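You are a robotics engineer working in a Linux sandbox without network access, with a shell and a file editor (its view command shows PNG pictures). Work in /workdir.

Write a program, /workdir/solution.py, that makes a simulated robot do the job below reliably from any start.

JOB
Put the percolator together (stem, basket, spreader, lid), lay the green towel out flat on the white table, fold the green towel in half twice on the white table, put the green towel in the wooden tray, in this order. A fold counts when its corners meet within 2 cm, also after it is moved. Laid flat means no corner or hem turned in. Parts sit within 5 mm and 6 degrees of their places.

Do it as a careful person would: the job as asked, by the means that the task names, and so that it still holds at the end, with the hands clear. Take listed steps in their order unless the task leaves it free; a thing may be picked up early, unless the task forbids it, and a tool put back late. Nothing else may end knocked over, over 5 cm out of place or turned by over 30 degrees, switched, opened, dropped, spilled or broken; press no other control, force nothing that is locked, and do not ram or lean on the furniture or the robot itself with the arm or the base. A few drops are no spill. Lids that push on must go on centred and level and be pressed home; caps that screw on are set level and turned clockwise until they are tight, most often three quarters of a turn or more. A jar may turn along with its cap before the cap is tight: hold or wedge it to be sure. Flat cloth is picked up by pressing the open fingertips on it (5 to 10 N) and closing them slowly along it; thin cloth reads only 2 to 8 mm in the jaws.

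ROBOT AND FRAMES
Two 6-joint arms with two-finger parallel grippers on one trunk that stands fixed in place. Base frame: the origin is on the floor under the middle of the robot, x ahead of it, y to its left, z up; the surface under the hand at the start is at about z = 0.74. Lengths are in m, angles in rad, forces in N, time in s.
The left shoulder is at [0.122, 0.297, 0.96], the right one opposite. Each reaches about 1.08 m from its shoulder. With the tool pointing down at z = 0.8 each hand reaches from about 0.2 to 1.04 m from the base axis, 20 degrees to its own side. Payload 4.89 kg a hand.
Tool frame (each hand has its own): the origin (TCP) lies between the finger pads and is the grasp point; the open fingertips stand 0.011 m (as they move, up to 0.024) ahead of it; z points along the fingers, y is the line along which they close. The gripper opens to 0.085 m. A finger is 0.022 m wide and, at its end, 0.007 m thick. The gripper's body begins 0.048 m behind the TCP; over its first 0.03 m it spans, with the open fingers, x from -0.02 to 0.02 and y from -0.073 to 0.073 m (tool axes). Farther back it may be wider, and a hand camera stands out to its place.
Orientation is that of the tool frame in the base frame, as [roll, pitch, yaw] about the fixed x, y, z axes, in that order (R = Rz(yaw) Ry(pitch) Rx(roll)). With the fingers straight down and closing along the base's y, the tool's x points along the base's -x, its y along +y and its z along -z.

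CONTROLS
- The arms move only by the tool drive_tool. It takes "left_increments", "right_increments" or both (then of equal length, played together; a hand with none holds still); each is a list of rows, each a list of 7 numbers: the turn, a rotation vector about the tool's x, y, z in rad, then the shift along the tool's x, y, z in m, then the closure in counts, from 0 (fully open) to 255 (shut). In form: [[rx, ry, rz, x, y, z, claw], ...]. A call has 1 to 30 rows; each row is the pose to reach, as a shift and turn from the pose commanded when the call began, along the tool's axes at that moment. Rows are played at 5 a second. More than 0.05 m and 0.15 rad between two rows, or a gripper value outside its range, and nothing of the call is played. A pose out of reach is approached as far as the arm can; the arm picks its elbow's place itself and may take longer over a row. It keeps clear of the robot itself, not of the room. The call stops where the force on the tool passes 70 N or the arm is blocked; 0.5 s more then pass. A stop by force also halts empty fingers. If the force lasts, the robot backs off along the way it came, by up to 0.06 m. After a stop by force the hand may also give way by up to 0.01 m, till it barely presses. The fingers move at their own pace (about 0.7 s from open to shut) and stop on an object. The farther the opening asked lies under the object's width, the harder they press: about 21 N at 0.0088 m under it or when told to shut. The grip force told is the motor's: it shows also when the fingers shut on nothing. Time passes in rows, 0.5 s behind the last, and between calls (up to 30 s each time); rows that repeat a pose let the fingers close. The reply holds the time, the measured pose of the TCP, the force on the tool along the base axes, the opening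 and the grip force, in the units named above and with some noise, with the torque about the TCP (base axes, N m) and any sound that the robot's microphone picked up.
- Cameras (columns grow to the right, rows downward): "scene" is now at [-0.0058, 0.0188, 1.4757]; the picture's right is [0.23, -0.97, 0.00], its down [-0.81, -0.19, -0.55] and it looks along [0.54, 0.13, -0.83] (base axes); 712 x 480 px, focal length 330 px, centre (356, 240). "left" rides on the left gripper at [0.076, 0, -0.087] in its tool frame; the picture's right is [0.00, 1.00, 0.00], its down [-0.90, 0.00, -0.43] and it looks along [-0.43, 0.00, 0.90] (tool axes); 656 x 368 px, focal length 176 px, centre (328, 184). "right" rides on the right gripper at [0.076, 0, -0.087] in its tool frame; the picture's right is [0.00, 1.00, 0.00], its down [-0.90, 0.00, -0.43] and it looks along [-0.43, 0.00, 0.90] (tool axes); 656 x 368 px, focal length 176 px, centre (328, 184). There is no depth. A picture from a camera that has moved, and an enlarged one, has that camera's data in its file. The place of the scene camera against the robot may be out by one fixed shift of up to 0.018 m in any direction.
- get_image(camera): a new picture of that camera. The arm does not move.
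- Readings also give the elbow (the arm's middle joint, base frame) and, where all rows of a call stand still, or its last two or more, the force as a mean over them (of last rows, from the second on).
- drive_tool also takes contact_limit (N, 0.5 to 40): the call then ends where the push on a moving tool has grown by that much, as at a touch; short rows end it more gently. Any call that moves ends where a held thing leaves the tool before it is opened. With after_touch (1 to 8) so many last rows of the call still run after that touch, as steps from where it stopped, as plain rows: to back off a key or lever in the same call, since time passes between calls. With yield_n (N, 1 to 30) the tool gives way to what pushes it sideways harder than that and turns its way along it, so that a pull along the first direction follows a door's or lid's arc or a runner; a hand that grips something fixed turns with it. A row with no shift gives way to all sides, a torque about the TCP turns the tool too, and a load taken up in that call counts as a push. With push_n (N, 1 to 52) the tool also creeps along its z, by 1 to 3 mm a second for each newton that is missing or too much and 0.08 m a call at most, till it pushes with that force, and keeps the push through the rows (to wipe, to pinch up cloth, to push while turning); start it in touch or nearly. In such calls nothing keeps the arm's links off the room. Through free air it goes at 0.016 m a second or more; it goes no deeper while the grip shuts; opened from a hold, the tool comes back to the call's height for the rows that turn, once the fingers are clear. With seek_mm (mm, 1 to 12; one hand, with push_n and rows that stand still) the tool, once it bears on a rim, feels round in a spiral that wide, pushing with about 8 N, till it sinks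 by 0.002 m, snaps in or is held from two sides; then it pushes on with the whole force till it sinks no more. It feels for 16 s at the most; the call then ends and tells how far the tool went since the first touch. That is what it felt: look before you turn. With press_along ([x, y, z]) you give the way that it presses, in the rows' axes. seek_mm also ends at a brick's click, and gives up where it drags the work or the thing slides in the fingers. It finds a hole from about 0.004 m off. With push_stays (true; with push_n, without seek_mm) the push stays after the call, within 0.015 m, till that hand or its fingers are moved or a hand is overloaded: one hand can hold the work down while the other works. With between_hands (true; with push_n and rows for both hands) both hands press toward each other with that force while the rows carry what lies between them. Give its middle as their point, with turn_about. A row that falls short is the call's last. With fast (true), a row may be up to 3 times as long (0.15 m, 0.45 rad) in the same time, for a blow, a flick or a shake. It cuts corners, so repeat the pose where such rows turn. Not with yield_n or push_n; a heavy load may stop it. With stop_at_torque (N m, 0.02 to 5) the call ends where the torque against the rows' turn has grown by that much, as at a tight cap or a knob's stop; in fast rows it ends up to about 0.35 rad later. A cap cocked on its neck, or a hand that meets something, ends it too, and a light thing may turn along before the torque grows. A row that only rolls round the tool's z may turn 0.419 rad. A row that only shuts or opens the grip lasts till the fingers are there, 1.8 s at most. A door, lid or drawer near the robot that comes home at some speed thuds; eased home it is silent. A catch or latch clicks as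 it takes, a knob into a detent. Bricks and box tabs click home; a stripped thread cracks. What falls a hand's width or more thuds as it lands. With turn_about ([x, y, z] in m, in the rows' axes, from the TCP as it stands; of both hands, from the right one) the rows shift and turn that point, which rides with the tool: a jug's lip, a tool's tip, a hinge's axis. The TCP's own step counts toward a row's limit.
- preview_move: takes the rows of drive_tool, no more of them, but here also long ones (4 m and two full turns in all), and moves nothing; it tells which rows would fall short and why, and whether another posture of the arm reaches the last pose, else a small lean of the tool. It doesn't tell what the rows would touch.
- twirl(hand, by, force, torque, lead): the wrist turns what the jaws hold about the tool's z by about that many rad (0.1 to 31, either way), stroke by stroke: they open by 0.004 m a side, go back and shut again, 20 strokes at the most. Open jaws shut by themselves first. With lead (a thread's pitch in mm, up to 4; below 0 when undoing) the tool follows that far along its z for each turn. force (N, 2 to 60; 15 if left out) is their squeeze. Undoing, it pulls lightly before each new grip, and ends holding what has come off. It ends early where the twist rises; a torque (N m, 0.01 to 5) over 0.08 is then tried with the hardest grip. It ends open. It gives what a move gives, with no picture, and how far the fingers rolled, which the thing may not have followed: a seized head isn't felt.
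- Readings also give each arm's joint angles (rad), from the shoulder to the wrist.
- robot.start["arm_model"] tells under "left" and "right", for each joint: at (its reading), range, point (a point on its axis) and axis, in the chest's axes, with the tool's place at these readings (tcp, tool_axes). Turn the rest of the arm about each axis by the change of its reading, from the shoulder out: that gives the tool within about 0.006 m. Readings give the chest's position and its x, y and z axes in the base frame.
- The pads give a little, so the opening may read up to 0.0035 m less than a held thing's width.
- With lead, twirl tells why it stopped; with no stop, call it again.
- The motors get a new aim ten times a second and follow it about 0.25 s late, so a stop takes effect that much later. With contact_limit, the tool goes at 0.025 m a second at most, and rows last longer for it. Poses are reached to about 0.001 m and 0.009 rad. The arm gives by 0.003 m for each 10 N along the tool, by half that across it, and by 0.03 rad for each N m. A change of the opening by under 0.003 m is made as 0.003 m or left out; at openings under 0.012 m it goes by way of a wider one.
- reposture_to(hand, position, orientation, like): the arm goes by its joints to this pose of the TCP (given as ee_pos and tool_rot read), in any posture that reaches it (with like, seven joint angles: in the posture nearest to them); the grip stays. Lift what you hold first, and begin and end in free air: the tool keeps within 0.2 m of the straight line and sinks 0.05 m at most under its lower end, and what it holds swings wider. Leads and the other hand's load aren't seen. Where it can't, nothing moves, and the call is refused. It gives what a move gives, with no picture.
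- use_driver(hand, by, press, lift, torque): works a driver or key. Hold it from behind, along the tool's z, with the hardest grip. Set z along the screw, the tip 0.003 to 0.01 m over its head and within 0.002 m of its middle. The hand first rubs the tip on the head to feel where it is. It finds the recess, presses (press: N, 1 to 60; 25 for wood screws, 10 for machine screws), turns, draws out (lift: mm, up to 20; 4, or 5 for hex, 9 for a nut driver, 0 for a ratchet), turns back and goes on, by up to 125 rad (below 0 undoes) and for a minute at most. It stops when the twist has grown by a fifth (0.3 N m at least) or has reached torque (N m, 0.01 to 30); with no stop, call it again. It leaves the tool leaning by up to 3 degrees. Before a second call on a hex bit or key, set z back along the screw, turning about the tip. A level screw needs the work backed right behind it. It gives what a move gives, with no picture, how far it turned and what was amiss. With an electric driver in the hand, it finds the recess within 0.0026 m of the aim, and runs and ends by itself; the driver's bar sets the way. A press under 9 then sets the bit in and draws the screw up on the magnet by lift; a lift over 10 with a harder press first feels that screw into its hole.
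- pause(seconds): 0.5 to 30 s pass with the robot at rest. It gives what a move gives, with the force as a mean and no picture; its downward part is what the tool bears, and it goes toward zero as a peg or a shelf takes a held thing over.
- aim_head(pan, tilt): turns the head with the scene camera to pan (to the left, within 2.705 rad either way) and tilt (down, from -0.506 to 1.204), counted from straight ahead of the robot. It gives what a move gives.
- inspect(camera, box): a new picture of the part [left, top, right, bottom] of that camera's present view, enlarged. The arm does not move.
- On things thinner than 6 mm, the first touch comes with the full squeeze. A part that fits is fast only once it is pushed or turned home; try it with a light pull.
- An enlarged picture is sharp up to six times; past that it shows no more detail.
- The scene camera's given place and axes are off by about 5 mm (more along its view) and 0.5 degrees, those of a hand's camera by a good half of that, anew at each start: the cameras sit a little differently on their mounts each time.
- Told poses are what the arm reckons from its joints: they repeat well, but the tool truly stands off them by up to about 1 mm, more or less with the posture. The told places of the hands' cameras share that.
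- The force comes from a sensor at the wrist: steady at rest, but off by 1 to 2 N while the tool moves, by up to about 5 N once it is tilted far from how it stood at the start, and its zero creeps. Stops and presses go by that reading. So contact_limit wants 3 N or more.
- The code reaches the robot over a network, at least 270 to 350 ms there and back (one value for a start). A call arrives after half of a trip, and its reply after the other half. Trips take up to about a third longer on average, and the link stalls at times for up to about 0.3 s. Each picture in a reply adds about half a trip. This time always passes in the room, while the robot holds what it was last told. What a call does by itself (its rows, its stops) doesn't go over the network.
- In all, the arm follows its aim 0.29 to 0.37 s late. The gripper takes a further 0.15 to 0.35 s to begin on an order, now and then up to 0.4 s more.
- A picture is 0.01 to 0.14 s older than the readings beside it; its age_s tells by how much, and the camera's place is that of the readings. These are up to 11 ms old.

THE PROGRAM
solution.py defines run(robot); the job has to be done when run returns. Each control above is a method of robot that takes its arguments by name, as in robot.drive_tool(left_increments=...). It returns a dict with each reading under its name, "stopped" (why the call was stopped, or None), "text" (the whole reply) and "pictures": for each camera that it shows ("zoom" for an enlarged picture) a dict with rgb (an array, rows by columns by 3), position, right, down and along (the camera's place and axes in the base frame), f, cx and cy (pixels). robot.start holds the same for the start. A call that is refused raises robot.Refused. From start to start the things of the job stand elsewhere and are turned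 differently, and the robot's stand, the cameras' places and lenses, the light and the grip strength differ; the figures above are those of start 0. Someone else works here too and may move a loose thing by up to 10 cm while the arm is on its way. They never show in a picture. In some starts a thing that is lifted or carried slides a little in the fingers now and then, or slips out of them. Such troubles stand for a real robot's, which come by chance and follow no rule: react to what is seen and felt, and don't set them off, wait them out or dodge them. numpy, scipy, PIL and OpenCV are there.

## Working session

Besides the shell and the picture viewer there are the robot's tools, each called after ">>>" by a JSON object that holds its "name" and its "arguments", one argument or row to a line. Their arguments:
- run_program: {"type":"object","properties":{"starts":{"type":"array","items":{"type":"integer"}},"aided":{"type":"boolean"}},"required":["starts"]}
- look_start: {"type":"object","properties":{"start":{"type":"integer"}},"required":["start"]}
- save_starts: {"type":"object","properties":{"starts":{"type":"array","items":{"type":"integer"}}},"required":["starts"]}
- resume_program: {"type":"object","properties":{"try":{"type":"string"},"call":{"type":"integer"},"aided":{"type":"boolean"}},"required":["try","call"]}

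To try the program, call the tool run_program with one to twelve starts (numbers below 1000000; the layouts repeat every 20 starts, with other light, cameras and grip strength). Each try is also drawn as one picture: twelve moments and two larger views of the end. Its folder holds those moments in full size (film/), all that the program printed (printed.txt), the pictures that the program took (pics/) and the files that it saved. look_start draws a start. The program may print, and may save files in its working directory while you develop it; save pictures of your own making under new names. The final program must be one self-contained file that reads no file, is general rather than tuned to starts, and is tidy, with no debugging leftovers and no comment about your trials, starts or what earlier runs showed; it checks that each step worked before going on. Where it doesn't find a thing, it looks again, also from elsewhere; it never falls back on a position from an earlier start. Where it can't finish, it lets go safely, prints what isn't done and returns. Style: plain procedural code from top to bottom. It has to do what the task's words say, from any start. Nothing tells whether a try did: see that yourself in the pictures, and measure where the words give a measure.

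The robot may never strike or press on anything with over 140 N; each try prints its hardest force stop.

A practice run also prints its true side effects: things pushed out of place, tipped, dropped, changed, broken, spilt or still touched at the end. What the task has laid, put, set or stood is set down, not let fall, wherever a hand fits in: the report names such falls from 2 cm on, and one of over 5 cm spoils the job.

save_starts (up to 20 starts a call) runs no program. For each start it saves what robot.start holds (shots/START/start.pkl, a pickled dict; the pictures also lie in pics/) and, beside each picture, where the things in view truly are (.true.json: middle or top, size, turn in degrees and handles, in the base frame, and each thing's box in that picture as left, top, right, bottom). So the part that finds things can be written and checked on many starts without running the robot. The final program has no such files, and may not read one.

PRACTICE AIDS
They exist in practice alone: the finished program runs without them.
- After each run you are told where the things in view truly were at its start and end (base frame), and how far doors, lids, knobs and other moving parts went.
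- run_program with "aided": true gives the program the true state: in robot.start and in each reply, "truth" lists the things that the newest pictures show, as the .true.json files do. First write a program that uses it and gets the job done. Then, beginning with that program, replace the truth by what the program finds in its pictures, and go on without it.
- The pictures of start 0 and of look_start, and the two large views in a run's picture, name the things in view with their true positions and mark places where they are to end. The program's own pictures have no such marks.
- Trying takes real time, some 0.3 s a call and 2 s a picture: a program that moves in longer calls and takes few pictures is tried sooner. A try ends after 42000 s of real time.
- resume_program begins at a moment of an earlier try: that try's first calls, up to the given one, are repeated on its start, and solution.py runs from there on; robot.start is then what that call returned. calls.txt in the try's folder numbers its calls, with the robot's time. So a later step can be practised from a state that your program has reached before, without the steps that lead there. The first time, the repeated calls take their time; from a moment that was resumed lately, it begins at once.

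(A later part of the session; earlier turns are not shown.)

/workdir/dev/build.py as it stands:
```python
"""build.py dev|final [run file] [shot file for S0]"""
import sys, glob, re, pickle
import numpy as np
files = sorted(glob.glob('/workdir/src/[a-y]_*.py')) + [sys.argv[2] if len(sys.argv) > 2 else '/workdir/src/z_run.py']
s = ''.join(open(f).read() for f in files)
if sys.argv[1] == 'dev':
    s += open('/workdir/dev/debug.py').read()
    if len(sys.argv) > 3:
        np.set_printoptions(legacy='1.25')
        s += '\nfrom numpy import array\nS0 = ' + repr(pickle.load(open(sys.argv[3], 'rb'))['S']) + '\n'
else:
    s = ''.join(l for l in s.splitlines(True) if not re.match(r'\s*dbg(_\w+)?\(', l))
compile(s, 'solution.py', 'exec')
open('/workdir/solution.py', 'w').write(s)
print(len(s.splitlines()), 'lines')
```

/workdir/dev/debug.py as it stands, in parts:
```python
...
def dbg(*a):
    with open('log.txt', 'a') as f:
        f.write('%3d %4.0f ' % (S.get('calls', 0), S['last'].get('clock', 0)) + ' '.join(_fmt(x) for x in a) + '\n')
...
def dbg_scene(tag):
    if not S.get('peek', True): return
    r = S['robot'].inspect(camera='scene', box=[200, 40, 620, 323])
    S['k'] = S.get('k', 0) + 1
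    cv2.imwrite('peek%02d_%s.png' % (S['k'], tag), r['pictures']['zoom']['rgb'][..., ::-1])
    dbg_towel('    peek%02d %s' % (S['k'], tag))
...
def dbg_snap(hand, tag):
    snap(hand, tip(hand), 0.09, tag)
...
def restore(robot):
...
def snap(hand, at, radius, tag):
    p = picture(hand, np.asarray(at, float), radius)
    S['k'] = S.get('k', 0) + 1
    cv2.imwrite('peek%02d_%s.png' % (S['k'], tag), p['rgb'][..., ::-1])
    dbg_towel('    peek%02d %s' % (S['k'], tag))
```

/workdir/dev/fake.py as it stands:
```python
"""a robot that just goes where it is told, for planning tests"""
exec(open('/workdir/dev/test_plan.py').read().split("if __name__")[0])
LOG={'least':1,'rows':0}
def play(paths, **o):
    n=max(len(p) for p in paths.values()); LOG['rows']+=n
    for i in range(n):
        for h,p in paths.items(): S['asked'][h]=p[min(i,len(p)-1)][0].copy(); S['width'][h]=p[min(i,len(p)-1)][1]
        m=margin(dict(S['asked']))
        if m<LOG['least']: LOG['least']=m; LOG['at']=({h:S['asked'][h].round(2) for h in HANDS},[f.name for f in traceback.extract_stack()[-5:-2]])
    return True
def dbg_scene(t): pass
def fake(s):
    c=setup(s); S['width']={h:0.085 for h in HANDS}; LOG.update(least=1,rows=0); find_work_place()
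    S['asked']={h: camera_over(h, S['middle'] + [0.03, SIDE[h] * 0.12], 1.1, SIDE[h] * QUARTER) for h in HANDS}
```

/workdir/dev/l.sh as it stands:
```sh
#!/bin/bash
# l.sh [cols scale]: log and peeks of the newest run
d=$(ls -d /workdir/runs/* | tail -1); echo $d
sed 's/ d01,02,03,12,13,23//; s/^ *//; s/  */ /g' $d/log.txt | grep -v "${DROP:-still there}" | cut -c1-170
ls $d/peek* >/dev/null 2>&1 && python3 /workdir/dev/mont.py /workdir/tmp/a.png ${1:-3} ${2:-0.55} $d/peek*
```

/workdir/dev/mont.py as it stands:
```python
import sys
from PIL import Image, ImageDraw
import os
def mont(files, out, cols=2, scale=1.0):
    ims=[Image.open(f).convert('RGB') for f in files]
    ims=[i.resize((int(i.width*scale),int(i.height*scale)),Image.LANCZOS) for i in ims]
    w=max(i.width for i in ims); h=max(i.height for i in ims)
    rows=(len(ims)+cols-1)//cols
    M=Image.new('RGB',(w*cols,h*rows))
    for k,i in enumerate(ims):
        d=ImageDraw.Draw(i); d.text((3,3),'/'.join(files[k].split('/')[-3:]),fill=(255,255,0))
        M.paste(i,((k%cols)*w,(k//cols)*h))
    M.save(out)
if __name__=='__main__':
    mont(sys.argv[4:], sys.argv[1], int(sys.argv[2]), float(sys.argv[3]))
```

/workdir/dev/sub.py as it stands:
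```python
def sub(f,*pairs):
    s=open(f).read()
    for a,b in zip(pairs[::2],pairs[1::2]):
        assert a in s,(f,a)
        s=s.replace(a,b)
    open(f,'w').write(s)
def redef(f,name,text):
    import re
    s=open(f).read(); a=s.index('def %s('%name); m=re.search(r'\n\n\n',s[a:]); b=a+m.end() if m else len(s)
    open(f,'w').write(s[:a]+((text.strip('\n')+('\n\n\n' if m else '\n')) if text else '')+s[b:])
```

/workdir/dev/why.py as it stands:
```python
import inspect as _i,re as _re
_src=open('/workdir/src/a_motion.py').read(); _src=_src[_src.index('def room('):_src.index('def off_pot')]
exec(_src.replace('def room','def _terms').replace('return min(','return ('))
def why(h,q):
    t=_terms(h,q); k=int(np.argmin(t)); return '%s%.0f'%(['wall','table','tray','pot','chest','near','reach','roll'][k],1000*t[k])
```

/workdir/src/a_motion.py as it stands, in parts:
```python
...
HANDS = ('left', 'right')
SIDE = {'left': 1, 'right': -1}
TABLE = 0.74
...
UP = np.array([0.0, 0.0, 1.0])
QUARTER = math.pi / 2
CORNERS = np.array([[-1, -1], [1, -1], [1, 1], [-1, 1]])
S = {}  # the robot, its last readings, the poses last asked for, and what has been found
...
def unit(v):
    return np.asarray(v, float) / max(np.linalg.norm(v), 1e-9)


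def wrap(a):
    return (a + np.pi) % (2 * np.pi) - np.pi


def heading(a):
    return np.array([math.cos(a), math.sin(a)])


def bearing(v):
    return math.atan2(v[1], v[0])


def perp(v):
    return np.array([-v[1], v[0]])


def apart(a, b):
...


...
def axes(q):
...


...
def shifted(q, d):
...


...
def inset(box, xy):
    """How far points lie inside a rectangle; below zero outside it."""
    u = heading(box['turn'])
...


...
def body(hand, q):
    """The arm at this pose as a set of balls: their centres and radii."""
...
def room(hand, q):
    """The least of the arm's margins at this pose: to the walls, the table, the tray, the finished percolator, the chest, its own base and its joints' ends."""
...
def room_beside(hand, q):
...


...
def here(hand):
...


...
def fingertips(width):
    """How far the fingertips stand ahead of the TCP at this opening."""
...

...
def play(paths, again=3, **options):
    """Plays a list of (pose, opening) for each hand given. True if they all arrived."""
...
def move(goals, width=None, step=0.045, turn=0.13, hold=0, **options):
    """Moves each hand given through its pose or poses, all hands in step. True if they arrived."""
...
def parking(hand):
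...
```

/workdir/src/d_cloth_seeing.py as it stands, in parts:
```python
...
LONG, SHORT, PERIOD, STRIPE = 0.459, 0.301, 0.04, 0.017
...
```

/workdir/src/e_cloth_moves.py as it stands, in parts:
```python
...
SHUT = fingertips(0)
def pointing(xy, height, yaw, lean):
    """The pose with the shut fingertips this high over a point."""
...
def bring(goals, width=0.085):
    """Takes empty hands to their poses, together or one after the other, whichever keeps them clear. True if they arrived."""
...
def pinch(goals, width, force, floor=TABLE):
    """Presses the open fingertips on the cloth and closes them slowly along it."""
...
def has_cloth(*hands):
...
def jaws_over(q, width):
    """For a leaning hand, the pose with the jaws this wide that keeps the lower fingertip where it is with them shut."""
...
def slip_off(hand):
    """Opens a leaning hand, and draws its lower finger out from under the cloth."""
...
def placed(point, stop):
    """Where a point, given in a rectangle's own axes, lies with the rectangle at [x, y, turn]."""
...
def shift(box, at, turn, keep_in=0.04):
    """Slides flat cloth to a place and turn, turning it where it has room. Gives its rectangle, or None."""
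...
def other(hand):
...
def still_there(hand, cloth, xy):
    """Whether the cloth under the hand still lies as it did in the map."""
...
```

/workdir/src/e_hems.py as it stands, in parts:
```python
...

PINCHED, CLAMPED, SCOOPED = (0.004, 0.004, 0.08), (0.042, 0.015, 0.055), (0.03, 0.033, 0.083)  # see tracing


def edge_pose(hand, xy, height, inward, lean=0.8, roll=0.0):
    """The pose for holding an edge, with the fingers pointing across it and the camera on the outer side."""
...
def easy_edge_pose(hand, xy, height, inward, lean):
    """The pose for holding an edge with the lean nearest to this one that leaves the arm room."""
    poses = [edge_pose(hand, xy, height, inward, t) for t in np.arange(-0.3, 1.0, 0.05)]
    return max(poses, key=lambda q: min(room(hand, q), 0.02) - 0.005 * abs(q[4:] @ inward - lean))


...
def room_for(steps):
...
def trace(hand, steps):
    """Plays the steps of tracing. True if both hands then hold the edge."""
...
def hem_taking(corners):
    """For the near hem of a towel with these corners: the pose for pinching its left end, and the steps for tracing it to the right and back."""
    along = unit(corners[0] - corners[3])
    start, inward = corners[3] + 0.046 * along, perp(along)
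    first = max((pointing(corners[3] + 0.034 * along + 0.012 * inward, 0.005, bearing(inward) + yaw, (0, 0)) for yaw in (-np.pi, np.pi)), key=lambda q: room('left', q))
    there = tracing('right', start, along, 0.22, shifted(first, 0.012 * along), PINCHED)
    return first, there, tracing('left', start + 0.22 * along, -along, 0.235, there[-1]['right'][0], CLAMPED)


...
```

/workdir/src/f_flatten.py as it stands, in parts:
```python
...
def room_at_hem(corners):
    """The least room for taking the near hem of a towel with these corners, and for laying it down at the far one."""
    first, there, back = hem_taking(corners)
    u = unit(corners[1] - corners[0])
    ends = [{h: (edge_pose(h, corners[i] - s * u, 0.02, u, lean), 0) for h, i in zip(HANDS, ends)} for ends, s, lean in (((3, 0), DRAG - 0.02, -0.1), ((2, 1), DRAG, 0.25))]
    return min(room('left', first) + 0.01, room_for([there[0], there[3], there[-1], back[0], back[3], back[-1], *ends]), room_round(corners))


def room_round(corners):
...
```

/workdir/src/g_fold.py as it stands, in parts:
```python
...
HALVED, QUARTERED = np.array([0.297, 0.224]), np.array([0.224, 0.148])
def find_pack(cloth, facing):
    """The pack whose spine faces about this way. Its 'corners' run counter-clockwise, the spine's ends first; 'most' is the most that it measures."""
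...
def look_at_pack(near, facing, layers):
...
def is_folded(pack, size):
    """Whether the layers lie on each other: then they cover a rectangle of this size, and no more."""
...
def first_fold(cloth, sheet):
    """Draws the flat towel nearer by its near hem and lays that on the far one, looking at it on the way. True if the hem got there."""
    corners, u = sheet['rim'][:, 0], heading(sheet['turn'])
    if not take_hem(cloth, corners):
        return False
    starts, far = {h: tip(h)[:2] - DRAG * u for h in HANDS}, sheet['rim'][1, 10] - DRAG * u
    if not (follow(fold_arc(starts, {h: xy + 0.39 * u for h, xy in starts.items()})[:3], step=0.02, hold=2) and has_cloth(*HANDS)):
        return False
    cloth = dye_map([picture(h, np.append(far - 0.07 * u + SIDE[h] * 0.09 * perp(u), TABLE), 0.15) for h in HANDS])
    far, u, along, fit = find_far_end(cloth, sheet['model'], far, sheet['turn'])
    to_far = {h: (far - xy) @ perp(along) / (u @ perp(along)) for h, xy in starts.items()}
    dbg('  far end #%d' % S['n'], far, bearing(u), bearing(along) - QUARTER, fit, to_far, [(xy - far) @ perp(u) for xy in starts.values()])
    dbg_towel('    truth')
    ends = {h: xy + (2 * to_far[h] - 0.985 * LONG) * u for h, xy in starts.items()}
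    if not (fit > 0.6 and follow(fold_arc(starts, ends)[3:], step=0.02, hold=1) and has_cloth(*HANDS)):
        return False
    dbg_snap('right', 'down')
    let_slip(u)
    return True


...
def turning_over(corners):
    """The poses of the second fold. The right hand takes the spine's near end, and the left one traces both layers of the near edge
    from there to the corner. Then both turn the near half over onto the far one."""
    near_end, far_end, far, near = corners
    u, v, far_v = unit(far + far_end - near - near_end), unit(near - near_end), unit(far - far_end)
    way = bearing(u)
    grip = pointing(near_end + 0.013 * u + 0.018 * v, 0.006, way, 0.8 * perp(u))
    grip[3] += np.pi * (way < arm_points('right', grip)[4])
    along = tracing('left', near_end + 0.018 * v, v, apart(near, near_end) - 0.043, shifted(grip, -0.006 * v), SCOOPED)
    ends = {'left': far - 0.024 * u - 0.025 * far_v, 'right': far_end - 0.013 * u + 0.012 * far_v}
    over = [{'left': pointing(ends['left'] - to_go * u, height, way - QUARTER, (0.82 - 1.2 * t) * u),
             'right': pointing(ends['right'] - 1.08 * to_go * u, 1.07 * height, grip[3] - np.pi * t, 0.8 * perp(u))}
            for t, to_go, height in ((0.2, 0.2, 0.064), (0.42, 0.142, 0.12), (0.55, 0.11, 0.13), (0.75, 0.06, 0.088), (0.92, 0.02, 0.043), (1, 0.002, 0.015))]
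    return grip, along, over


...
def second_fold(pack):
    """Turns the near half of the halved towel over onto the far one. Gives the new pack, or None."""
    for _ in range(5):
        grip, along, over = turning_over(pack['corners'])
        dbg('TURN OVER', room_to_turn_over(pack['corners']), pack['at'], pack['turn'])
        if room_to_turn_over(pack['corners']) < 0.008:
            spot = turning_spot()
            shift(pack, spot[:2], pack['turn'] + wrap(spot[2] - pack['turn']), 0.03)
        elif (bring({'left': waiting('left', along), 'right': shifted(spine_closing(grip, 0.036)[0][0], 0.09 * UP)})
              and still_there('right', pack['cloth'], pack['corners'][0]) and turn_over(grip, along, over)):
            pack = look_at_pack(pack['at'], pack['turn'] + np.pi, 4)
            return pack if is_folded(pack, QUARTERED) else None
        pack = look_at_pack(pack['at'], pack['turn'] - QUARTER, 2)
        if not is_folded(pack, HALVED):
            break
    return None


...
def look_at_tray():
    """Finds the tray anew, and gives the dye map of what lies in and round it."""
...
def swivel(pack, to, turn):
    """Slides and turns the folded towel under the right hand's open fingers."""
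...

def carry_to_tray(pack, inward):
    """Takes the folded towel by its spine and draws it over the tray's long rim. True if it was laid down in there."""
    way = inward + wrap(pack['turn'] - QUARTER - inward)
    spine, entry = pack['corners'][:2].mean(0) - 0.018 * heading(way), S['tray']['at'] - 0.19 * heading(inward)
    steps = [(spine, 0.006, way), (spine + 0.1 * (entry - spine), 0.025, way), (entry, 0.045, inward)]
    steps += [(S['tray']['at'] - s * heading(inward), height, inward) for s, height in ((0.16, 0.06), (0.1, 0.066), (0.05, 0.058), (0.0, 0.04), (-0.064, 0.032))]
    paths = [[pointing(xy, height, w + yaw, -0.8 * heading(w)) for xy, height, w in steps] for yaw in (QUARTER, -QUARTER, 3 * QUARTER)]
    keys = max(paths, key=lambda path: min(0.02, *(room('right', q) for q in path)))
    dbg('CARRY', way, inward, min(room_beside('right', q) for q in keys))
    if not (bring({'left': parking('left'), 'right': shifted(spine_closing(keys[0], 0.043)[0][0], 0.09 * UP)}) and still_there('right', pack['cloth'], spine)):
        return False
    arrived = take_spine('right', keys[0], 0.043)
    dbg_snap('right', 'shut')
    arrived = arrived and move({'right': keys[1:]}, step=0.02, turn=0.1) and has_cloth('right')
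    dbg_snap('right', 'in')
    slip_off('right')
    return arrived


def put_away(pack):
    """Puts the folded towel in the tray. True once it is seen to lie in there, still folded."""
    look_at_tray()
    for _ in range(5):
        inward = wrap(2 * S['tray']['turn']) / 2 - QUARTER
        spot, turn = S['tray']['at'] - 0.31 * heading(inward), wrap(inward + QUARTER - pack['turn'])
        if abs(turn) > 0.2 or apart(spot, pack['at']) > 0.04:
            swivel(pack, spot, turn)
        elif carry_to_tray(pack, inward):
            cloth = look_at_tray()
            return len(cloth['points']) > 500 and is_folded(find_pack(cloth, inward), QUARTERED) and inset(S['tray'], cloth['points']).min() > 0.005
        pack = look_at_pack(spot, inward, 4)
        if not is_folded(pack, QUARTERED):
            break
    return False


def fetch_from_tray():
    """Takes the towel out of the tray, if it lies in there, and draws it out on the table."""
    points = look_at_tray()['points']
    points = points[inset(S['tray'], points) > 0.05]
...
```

```bash
cd /workdir && DROP='still' dev/l.sh 4 0.6
```

```text
/workdir/runs/088_start31
6 314 sheet c1: 1 z 3 b0.02 h0.04 s 5 | c0: 1 z 3 b0.02 h0.14 s16 | c3: 5 z 1 b0.29 h0.13 s 7 | c2: 3 z 1 b0.00 h0.02 s14 | 0.980 0.750
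6 314 slide -0.160 [0.5287 0.042 0.0604] (0.730 -0.011 0) hands [0.3774 0.0942 0.7653 0.0302] [ 0.6799 -0.0102 0.7653 0.0302]
15 334 sheet c1: 1 z 3 b0.05 h0.05 s 3 | c0: 1 z 3 b0.04 h0.12 s10 | c3: 5 z 1 b0.30 h0.15 s12 | c2: 3 z 1 b0.00 h0.02 s11 | 0.980 0.749
15 334 FOLD [ 0.73 -0.0113] 0.048
24 363 pinched (left [ 0.5173 0.1045 0.766 -3.1567] 0.0067 4)
25 364 pinched (left [ 0.5166 0.1046 0.7749 -3.1567] 0.0023 26)
28 375 pinched (left [ 0.5167 0.0924 0.7843 -3.1567] 0.0023 25) (right [ 0.505 -0.1274 0.7659 1.5557] 0.0017 26)
29 375 peek01 traced [[949,-159,743],[506,-155,758],[503,102,748],[949,133,741]] open 0.960 top 0.773 (443 516 292 257 528 447)
36 397 pinched (left [ 0.5085 0.1076 0.7659 -1.5859] 0.0021 27) (right [ 0.505 -0.1274 0.7769 1.5557] 0.0017 26)
37 397 peek02 traced [[950,-159,743],[506,-155,769],[505,139,763],[949,133,741]] open 0.980 top 0.773 (444 535 292 294 529 444)
40 404 far end #9 [ 0.8111 -0.0006] 0.013 0.033 0.947 {'left': 0.4313736712269186, 'right': 0.442800247124693} (0.113 -0.122)
40 404 truth [[812,-146,743],[531,-154,938],[533,138,945],[803,144,741]] open 0.610 top 0.946 (342 446 290 292 448 338)
42 411 peek03 down [[816,-146,743],[814,-150,769],[792,145,779],[803,144,741]] open 0.490 top 0.779 (26 294 290 295 295 39)
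47 422 pack #12 [297. 296. 229. 227.] fill 0.977
47 422 truth [[816,-146,741],[824,-149,742],[815,147,748],[806,145,741]] open 0.510 top 0.757 (8 293 291 296 294 11)
48 422 peek04 halved [[816,-146,741],[824,-149,742],[815,147,748],[806,145,741]] open 0.510 top 0.757 (8 293 291 296 294 11)
48 422 TURN OVER -0.086 [ 0.7052 -0.0052] -1.545
48 422 slide -0.100 [ 0.7052 -0.0052 -1.5445] (0.660 0.029 -1.545) (0.660 0.029 0.262) (0.660 0.029 0.262) hands [ 0.774 0.0673 0.7653 -0.9032] [ 0.6363 -0.0778 0.7653 -0
57 449 pack #14 [297. 305. 223. 226.] fill 0.962
57 449 truth [[774,168,741],[775,175,742],[488,102,749],[492,94,741]] open 0.510 top 0.757 (7 293 291 296 294 12)
57 449 TURN OVER -0.254 [0.6599 0.0282] -2.899
57 449 slide -0.100 [ 0.6599 0.0282 -2.899 ] (0.660 0.029 -2.899) (0.660 0.029 -4.460) hands [0.5743 0.0799 0.7653 0.7806] [ 0.7456 -0.0234 0.7653 0.7806]
62 467 slide -0.130 [ 0.66 0.0287 -4.4602] (0.660 0.029 -4.460) (0.660 0.029 -6.021) (0.660 0.029 -6.021) hands [0.5819 0.1326 0.7653 0.7806] [ 0.7381 -0.0751 0.7653 0.78
72 489 pack #16 [304. 299. 224. 224.] fill 0.960
72 489 truth [[555,-115,741],[554,-121,742],[837,-32,748],[834,-24,741]] open 0.510 top 0.757 (6 294 293 296 296 11)
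72 489 TURN OVER -0.252 [0.662 0.0311] -2.843
72 489 slide -0.130 [ 0.662 0.0311 -2.8434] (0.660 0.029 -2.843) (0.660 0.029 -1.291) hands [ 0.7622 0.114 0.7653 -0.7763] [ 0.5618 -0.0517 0.7653 -0.7763]
77 508 slide -0.100 [ 0.66 0.0287 -1.2908] (0.660 0.029 -1.291) (0.660 0.029 0.262) (0.660 0.029 0.262) hands [ 0.7084 0.1162 0.7653 -0.7763] [ 0.6116 -0.0588 0.7653 -0.7
87 530 pack #18 [296. 305. 223. 226.] fill 0.963
87 530 truth [[776,169,741],[778,175,742],[490,102,749],[494,94,741]] open 0.510 top 0.757 (6 293 291 297 295 12)
87 530 TURN OVER -0.253 [0.6636 0.028 ] -2.903
87 530 slide -0.100 [ 0.6636 0.028 -2.9035] (0.660 0.029 -2.903) (0.660 0.029 -4.462) hands [0.5782 0.0801 0.7653 0.7795] [ 0.749 -0.024 0.7653 0.7795]
92 548 slide -0.130 [ 0.66 0.0287 -4.4624] (0.660 0.029 -4.462) (0.660 0.029 -6.021) (0.660 0.029 -6.021) hands [0.5821 0.1328 0.7653 0.7795] [ 0.7379 -0.0753 0.7653 0.77
102 570 pack #20 [304. 298. 223. 224.] fill 0.964
102 570 truth [[556,-117,741],[555,-122,742],[838,-34,748],[835,-25,741]] open 0.510 top 0.757 (5 294 293 296 296 11)
102 570 TURN OVER -0.251 [0.6625 0.03 ] -2.846
102 570 slide -0.130 [ 0.6625 0.03 -2.8461] (0.660 0.029 -2.846) (0.660 0.029 -1.292) hands [ 0.7629 0.1126 0.7653 -0.777 ] [ 0.5621 -0.0526 0.7653 -0.777 ]
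107 588 slide -0.100 [ 0.66 0.0287 -1.2921] (0.660 0.029 -1.292) (0.660 0.029 0.262) (0.660 0.029 0.262) hands [ 0.7085 0.1162 0.7653 -0.777 ] [ 0.6115 -0.0587 0.7653 -0.
117 610 pack #22 [296. 306. 223. 227.] fill 0.960
117 610 truth [[779,169,741],[779,174,742],[492,105,749],[495,97,741]] open 0.510 top 0.757 (5 294 292 295 294 11)
118 610 peek05 quartered [[779,169,741],[779,174,742],[492,105,749],[495,97,741]] open 0.510 top 0.757 (5 294 292 295 294 11)
118 610 real time 1895
```

View /workdir/tmp/a.png

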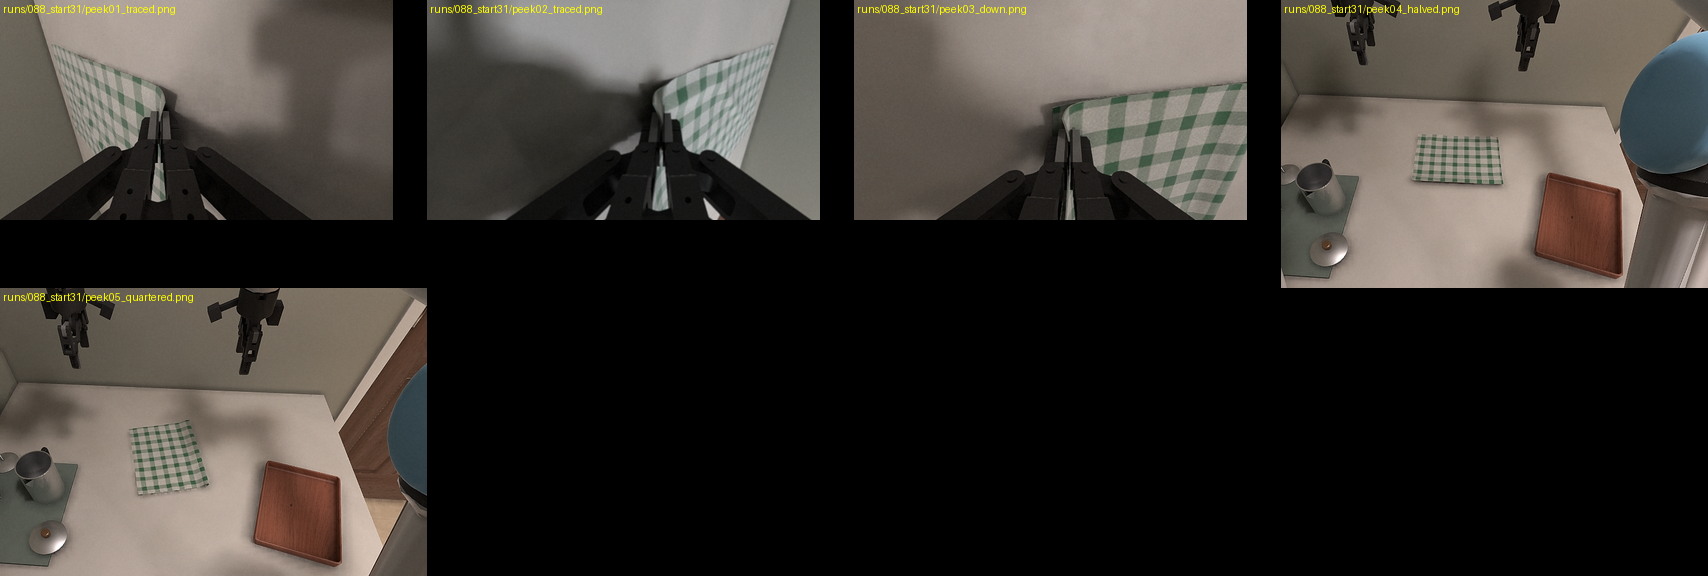

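```bash
cd /workdir && sed -n '192,198p' runs/088_start31/calls.txt | cut -c1-100; python3 - <<'EOF'
import sys; sys.path.insert(0,'dev')
from sub import *
G='src/g_fold.py'
sub(G,"- 0.985 * LONG) * u","- LONG + 0.001) * u","            shift(pack, spot[:2], pack['turn'] + wrap(spot[2] - pack['turn']), 0.03)","            pack = shift(pack, spot[:2], pack['turn'] + wrap(spot[2] - pack['turn']), 0.03) or pack")
redef(G,'carry_to_tray','''
def carry_to_tray(pack, inward):
    """Pinches the folded towel across its spine and draws it over the tray's long rim. True if it was laid down in there."""
    way = inward + wrap(pack['turn'] - QUARTER - inward)
    spine, entry = pack['corners'][:2].mean(0) - 0.016 * heading(way), S['tray']['at'] - 0.19 * heading(inward)
    steps = [(spine, 0.012, way), (spine + 0.1 * (entry - spine), 0.025, way), (entry, 0.045, inward)]
    steps += [(S['tray']['at'] - s * heading(inward), height, inward) for s, height in ((0.16, 0.06), (0.1, 0.066), (0.05, 0.058), (0.0, 0.04), (-0.064, 0.024))]
    paths = [[pointing(xy, height, w + yaw, (0, 0)) for xy, height, w in steps] for yaw in (0, np.pi)]
    keys = max(paths, key=lambda path: min(room('right', q) for q in path))
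    dbg('CARRY', way, inward, min(room_beside('right', q) for q in keys))
    if not (bring({'left': parking('left'), 'right': shifted(keys[0], 0.08 * UP)}) and still_there('right', pack['cloth'], spine)):
        return False
    pinch({'right': keys[0]}, 0.06, 8, TABLE + 0.007)
    dbg_snap('right', 'shut')
    arrived = move({'right': keys[1:4]}, step=0.02, turn=0.1) and has_cloth('right')
    dbg_scene('lifted')
    arrived = arrived and move({'right': keys[4:]}, step=0.02, turn=0.1) and has_cloth('right')
    dbg_snap('right', 'in')
    play({'right': [(shifted(here('right'), (fingertips(w) - SHUT) * UP), w) for w in np.linspace(0, 0.065, 8)]})
    move({'right': shifted(here('right'), 0.08 * UP)})
    return arrived
''')
EOF
cat > dev/r7.py <<'EOF'


def run(robot):
    restore(robot)
    pack = second_fold(look_at_pack(np.array([0.66, 0]), -QUARTER, 2))
    dbg_scene('quartered')
    dbg('AWAY', pack and put_away(pack))
    snap('right', [*S['tray']['at'], TABLE], 0.16, 'end')
EOF
python3 dev/build.py dev dev/r7.py runs/047_start31/shot027.pkl
```

```text
192 442.6 s drive_tool
193 444.0 s drive_tool
194 449.0 s drive_tool
195 449.5 s inspect
196 450.1 s inspect
197 456.2 s drive_tool
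198 457.9 s drive_tool
1934 lines
```

>>> {"name": "resume_program", "arguments": {
  "try": "088_start31",
  "call": 194,
  "aided": true
}}

```text
start 31: the program ran to its end; ended at 572 s after 54 calls; force stops 0; side effects: none; picture: runs/089_start31/film.png
truly, at the start (base frame, m): pump stem middle [0.588, 0.564, 0.811], turned 146.0 degrees; coffee basket middle [0.442, 0.565, 0.769], turned -5.0 degrees; spreader disc middle [0.322, 0.584, 0.755], turned 170.0 degrees; percolator lid middle [0.329, 0.338, 0.767], turned 93.0 degrees; green towel middle [0.491, 0.155, 0.757], its own corners [[0.467, 0.282, 0.741], [0.403, 0.184, 0.741], [0.571, 0.094, 0.741], [0.537, 0.273, 0.741]], 31% lying open; white table top [0.625, 0.045, 0.74], turned -90.0 degrees; linen tray top [0.472, -0.373, 0.745], turned -104.0 degrees; percolator pot middle [0.495, 0.385, 0.814], turned -90.0 degrees; draining board middle [0.425, 0.445, 0.744], turned -90.0 degrees
truly, at the end (base frame, m): pump stem middle [0.588, 0.564, 0.811], turned 146.0 degrees; coffee basket middle [0.442, 0.565, 0.769], turned -5.0 degrees; spreader disc middle [0.322, 0.584, 0.755], turned 170.0 degrees; percolator lid middle [0.329, 0.338, 0.767], turned 93.0 degrees; green towel middle [0.468, -0.378, 0.753], its own corners [[0.426, -0.293, 0.746], [0.417, -0.286, 0.746], [0.413, -0.285, 0.747], [0.409, -0.303, 0.76]], 22% lying open; white table top [0.625, 0.045, 0.74], turned -90.0 degrees; linen tray top [0.472, -0.373, 0.745], turned -104.0 degrees; percolator pot middle [0.495, 0.385, 0.814], turned -90.0 degrees; draining board middle [0.425, 0.445, 0.744], turned -90.0 degrees; wooden tray middle [0.472, -0.373, 0.754], turned -104.0 degrees
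```

```bash
cd /workdir && DROP='still' dev/l.sh 4 0.6
```

```text
/workdir/runs/089_start31
6 454 pack #2 [305. 298. 226. 223.] fill 0.958
6 454 truth [[774,168,741],[775,175,742],[488,102,749],[492,94,741]] open 0.510 top 0.757 (7 293 291 296 294 12)
6 454 TURN OVER 0.041 [0.6605 0.0279] 0.243
10 465 stopped: stopped in row 6 (right hand): the force on the tool changed by as much as was asked; the commanded pose now lies on the row's line, as far along as t 0.0
10 465 touched -0.002 (-1.900 1.800 1.500)
11 468 pinched (right [ 0.5527 -0.1129 0.762 0.2426] 0.0027 26)
13 476 pinched (left [ 0.4977 0.0765 0.7659 -1.3367] 0.0027 25) (right [ 0.554 -0.1187 0.7769 0.2426] 0.0023 26)
14 476 peek01 traced [[776,166,741],[777,174,742],[494,108,764],[497,102,759]] open 0.500 top 0.767 (8 288 286 291 289 8)
16 483 peek02 down [[776,166,743],[777,173,744],[764,174,766],[758,168,768]] open 0.260 top 0.769 (7 27 30 25 31 8)
23 499 pack #7 [227. 231. 147. 147.] fill 0.948
23 499 truth [[776,166,741],[776,173,742],[776,175,743],[768,169,753]] open 0.270 top 0.755 (7 9 14 2 14 14)
24 499 peek03 quartered [[776,166,741],[776,173,742],[776,175,743],[768,169,753]] open 0.270 top 0.755 (7 9 14 2 14 14)
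27 510 tray 0.947 [ 0.003 -0.003] 0.000
37 534 pack #10 [227. 230. 148. 148.] fill 0.954
37 534 truth [[472,24,741],[467,29,742],[465,29,743],[466,20,753]] open 0.270 top 0.755 (7 8 13 2 14 13)
37 534 CARRY -1.857 -1.833 0.052
43 552 pinched (right [ 0.5387 -0.1298 0.7685 -1.8566] 0.0048 26)
44 552 peek04 shut [[465,6,741],[459,10,742],[456,9,743],[461,-7,754]] open 0.230 top 0.768 (7 9 18 3 20 20)
46 555 peek05 lifted [[435,-108,741],[428,-106,742],[426,-107,743],[438,-121,754]] open 0.200 top 0.818 (7 9 18 2 21 21)
48 559 peek06 in [[425,-294,746],[415,-288,746],[411,-287,747],[407,-307,759]] open 0.210 top 0.786 (11 15 25 4 24 23)
53 570 tray 0.743 [0. 0.003] 0.000
53 570 pack #14 [196. 178. 147. 155.] fill 0.931
53 570 truth [[426,-293,746],[417,-286,746],[413,-285,747],[409,-303,760]] open 0.220 top 0.783 (11 15 24 4 23 22)
53 570 AWAY False
54 570 peek07 end [[426,-293,746],[417,-286,746],[413,-285,747],[409,-303,760]] open 0.220 top 0.783 (11 15 24 4 23 22)
54 570 real time 924
```

View /workdir/tmp/a.png

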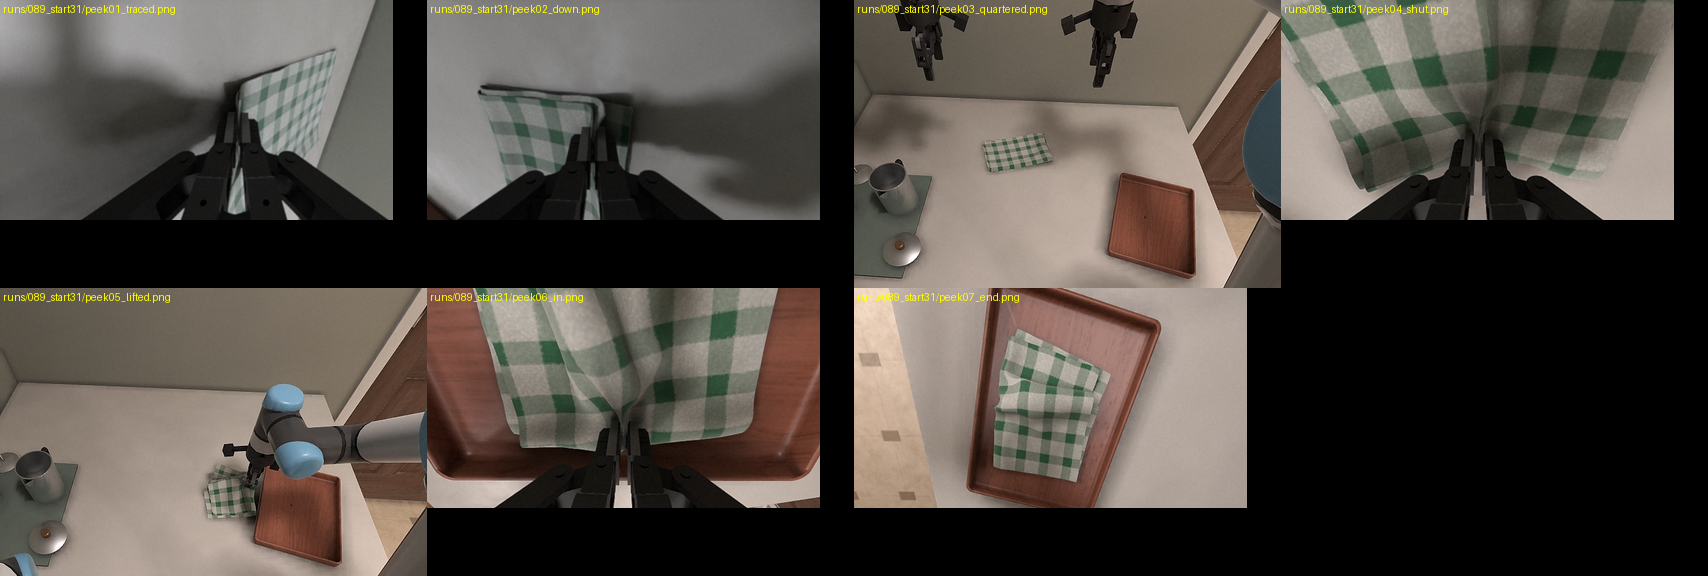

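```bash
cd /workdir && python3 - <<'EOF'
import sys,re; sys.path.insert(0,'dev')
from sub import *
G='src/g_fold.py'; H='src/e_hems.py'; F='src/f_flatten.py'
redef(H,'edge_pose','''
def edge_pose(side, xy, height, inward, lean=0.8, roll=0.0):
    """The pose for holding an edge, with the fingers pointing across it and the camera on this side of them (1 for left)."""
    return pointing(xy, height, bearing(inward) - side * (QUARTER - roll), lean * inward)
''')
sub(H,'[edge_pose(hand, xy','[edge_pose(SIDE[hand], xy')
sub(F,'edge_pose(h, corners','edge_pose(SIDE[h], corners')
redef(H,'tracing','''
def tracing(hand, start, run, inward, held, grip):
    """The steps by which the other hand, holding an edge at this pose next to the point start, raises it, and this hand gets astride
    the edge, runs along it and shuts. grip tells how far along this hand goes in, and how far along, in and up the other one goes."""
    (entry, give, ahead, height), along, end = grip, unit(run), np.linalg.norm(run)
    raised = pointing(start + give * along + ahead * inward, height, held[3], held[4:] - max(0, held[4:] @ inward + 0.15) * inward)
    low = pointing((held[:3] + SHUT * axes(held)[:, 2])[:2], 0.02, held[3], held[4:])
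    return [{hand: (jaws_over(edge_pose(np.sign(perp(inward) @ run), start + min(s, end) * along + deep * inward, 0.009 + 0.005 * roll, inward, roll=roll), w), w),
             other(hand): (shifted(low + up * (raised - low), 0.03 * up * (1 - up) * UP), 0.0)}
            for s, deep, roll, w, up in ((entry, -0.04, 0.8, 0.085, 1), (entry, 0.026, 0.8, 0.085, 1), (entry + 0.035, 0.026, 0.5, 0.06, 1),
                                         (entry + 0.08, 0.023, 0.15, 0.04, 0.5), (entry + 0.12, 0.021, 0, 0.025, 0), (end, 0.021, 0, 0.02, 0), (end, 0.021, 0, 0.0, 0))]
''')
sub(H,"tracing('right', start, along, 0.22, shifted(first, 0.012 * along), PINCHED)","tracing('right', start, 0.22 * along, inward, shifted(first, 0.012 * along), (0.004, 0.004, 0.028, 0.08))",
"tracing('left', start + 0.22 * along, -along, 0.235, there[-1]['right'][0], CLAMPED)","tracing('left', start + 0.22 * along, -0.235 * along, inward, there[-1]['right'][0], (0.042, 0.015, 0.028, 0.055))",
"\nPINCHED, CLAMPED, SCOOPED = (0.004, 0.004, 0.08), (0.042, 0.015, 0.055), (0.03, 0.033, 0.083)  # see tracing\n\n","")
sub(G,"v, apart(near, near_end) - 0.043, shifted(grip, -0.006 * v), SCOOPED)","near - near_end - 0.043 * v, -perp(v), shifted(grip, -0.006 * v), (0.03, 0.033, 0.028, 0.083))")
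redef(G,'carry_to_tray','''
def carrying(spine, way, inward):
    """For a folded towel whose spine has its middle here and faces this way: the left hand's pose for pinching the closed corner, the
    steps by which the right one then takes the spine, and its poses for drawing the towel over the tray's long rim."""
    n, along = -heading(way), -perp(heading(way))
    first = pointing(spine - 0.082 * along + 0.01 * n, 0.012, way, -0.4 * n)
    steps = tracing('right', spine - 0.072 * along, 0.08 * along, n, shifted(first, 0.01 * along), (0.022, 0.002, 0.014, 0.055))
    spine, entry = spine + 0.021 * n + 0.008 * along, S['tray']['at'] - 0.19 * heading(inward)
    stops = [(spine + 0.1 * (entry - spine), 0.022, way), (entry, 0.04, inward)]
    stops += [(S['tray']['at'] - s * heading(inward), height, inward) for s, height in ((0.16, 0.055), (0.1, 0.06), (0.05, 0.052), (0.0, 0.036), (-0.06, 0.032))]
    return first, steps, [edge_pose(1, xy, height, -heading(w)) for xy, height, w in stops]


def room_to_carry(spine, way, inward):
    first, steps, keys = carrying(spine, way, inward)
    corners = placed(CORNERS * QUARTERED / 2, np.array([*(spine - QUARTERED[1] / 2 * heading(way)), way + QUARTER]))
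    return min(room('left', first), room_for(steps[::3]), room_round(corners))


def carry_to_tray(pack, inward):
    """Takes the folded towel by its spine and draws it into the tray. True if it was laid down in there."""
    first, steps, keys = carrying(pack['corners'][:2].mean(0), inward + wrap(pack['turn'] - QUARTER - inward), inward)
    if not (bring({'left': shifted(first, 0.08 * UP), 'right': shifted(steps[0]['right'][0], 0.05 * UP)}) and still_there('left', pack['cloth'], first[:2])):
        return False
    pinch({'left': first}, 0.04, 7, TABLE + 0.008)
    dbg_snap('right', 'pinched')
    held = has_cloth('left') and trace('right', steps)
    move({'left': shifted(first, 0.003 * UP)})
    move({'left': here('left')}, width=0.045, hold=1)
    move({'left': shifted(here('left'), [0, 0.08, 0.12])})
    dbg_snap('right', 'shut')
    arrived = held and move({'right': keys}, step=0.02, turn=0.1) and has_cloth('right')
    dbg_snap('right', 'in')
    slip_off('right')
    return arrived
''')
redef(G,'put_away','''
def put_away(pack):
    """Puts the folded towel in the tray. True once it is seen to lie in there, still folded."""
    look_at_tray()
    for _ in range(5):
        inward = wrap(2 * S['tray']['turn']) / 2 - QUARTER
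        entry = S['tray']['at'] - 0.19 * heading(inward)
        way = max(inward + np.arange(-0.6, 0.61, 0.1), key=lambda w: min(0.03, room_to_carry(entry - 0.09 * heading(w), w, inward)) - 0.02 * abs(w - inward))
        spot, turn = entry - 0.164 * heading(way), wrap(way + QUARTER - pack['turn'])
        dbg('CARRY', spot, way, inward, room_to_carry(entry - 0.09 * heading(way), way, inward))
        if abs(turn) > 0.15 or apart(spot, pack['at']) > 0.025:
            swivel(pack, spot, turn)
        elif carry_to_tray(pack, inward):
            cloth = look_at_tray()
            return len(cloth['points']) > 500 and is_folded(find_pack(cloth, inward), QUARTERED) and inset(S['tray'], cloth['points']).min() > 0.005
        pack = look_at_pack(spot, way, 4)
        if not is_folded(pack, QUARTERED):
            break
    return False
''')
EOF
cat > dev/test_turn.py <<'EOF'
exec(open('/workdir/dev/fake.py').read()); exec(open('/workdir/dev/why.py').read())
def btw(k):
    (a, ra), (b, rb) = [body(h, k[h]) for h in HANDS]
    return round(1000*(cdist(a, b) - ra[:, None] - rb).min())
for s in range(20):
    fake(s)
    inward = wrap(2 * S['tray']['turn']) / 2 - QUARTER
    entry = S['tray']['at'] - 0.19 * heading(inward)
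    way = max(inward + np.arange(-0.6, 0.61, 0.1), key=lambda w: min(0.03, room_to_carry(entry - 0.09 * heading(w), w, inward)) - 0.02 * abs(w - inward))
    first,steps,keys=carrying(entry - 0.09 * heading(way),way,inward)
    print(s,S['tray']['at'],'%.2f %.2f %.3f'%(inward+QUARTER,way-inward,room_to_carry(entry - 0.09 * heading(way), way, inward)),why('left',first),*[why('right',k['right'][0]) for k in steps[::3]],why('right',min(keys,key=lambda q:room('right',q))),btw({'left': shifted(first, 0.08 * UP), 'right': shifted(steps[0]['right'][0], 0.05 * UP)}),[btw({h:k[h][0] for h in HANDS}) for k in steps[:5]])
EOF
python3 dev/test_turn.py; sed -n '212,231p' runs/089_start31/calls.txt | tr '\n' ' '
```

```text
0 [ 0.554 -0.25 ] 0.30 -0.00 0.030 pot76 tray30 tray88 tray69 tray6 43 [40, -1, 3, 2, 0]
1 [ 0.532 -0.443] 0.00 0.00 0.030 pot113 tray30 tray88 tray69 tray6 43 [40, -1, 3, 2, 0]
2 [ 0.498 -0.316] 0.10 -0.00 0.030 pot78 tray30 tray88 tray69 tray6 43 [40, -1, 3, 2, 0]
3 [ 0.643 -0.222] -0.45 0.00 0.030 reach37 tray30 table72 table59 tray6 43 [40, -1, 3, 2, 0]
4 [ 0.597 -0.373] 0.19 0.00 0.030 pot85 tray30 tray88 tray69 tray6 43 [40, -1, 3, 2, 0]
5 [ 0.601 -0.329] 0.14 -0.00 0.030 pot87 tray30 tray88 tray69 tray6 43 [40, -1, 3, 2, 0]
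6 [ 0.528 -0.253] -0.44 0.00 0.030 reach139 tray30 table72 table60 tray6 43 [40, -1, 3, 2, 0]
7 [ 0.503 -0.29 ] 0.12 0.00 0.030 pot101 tray30 tray88 tray69 tray6 43 [40, -1, 3, 2, 0]
8 [ 0.609 -0.187] 0.19 -0.20 0.036 pot105 tray36 tray88 tray70 tray6 43 [40, -1, 3, 2, 0]
9 [ 0.638 -0.388] -0.02 -0.00 0.030 pot111 tray30 tray88 tray69 tray6 43 [40, -1, 3, 2, 0]
10 [ 0.68  -0.302] -0.42 0.20 0.026 reach29 tray26 tray87 tray67 tray6 43 [40, -1, 3, 2, 0]
11 [ 0.472 -0.373] -0.26 -0.00 0.030 pot155 tray30 tray88 tray69 tray6 43 [40, -1, 3, 2, 0]
12 [ 0.484 -0.352] -0.12 0.00 0.030 pot88 tray30 tray88 tray69 tray6 43 [40, -1, 3, 2, 0]
13 [ 0.586 -0.297] 0.21 -0.00 0.030 pot107 tray30 tray88 tray69 tray6 43 [40, -1, 3, 2, 0]
14 [ 0.588 -0.411] 0.23 0.00 0.030 pot65 tray30 tray88 tray69 tray6 43 [40, -1, 3, 2, 0]
15 [ 0.596 -0.358] 0.45 -0.30 0.040 pot83 tray40 tray88 tray70 tray6 43 [40, -1, 3, 2, 0]
16 [ 0.625 -0.33 ] -0.19 0.00 0.030 reach116 tray30 tray88 tray69 tray6 43 [40, -1, 3, 2, 0]
17 [ 0.61  -0.348] 0.37 -0.10 0.033 pot109 tray33 tray88 tray70 tray6 43 [40, -1, 3, 2, 0]
18 [ 0.627 -0.396] 0.26 -0.00 0.030 pot53 tray30 tray88 tray69 tray6 43 [40, -1, 3, 2, 0]
19 [ 0.577 -0.395] -0.21 -0.00 0.030 pot114 tray30 tray88 tray69 tray6 43 [40, -1, 3, 2, 0]
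212 488.4 s drive_tool 213 490.3 s drive_tool 214 493.0 s drive_tool 215 498.7 s drive_tool 216 499.2 s inspect 217 499.9 s inspect 218 500.6 s inspect 219 506.2 s drive_tool 220 510.0 s drive_tool 221 510.4 s inspect 222 512.7 s drive_tool 223 516.2 s drive_tool 224 517.9 s drive_tool 225 519.9 s drive_tool 226 525.5 s drive_tool 227 527.0 s drive_tool 228 528.5 s drive_tool 229 534.1 s drive_tool 230 534.5 s inspect 231 535.1 s inspect 
```

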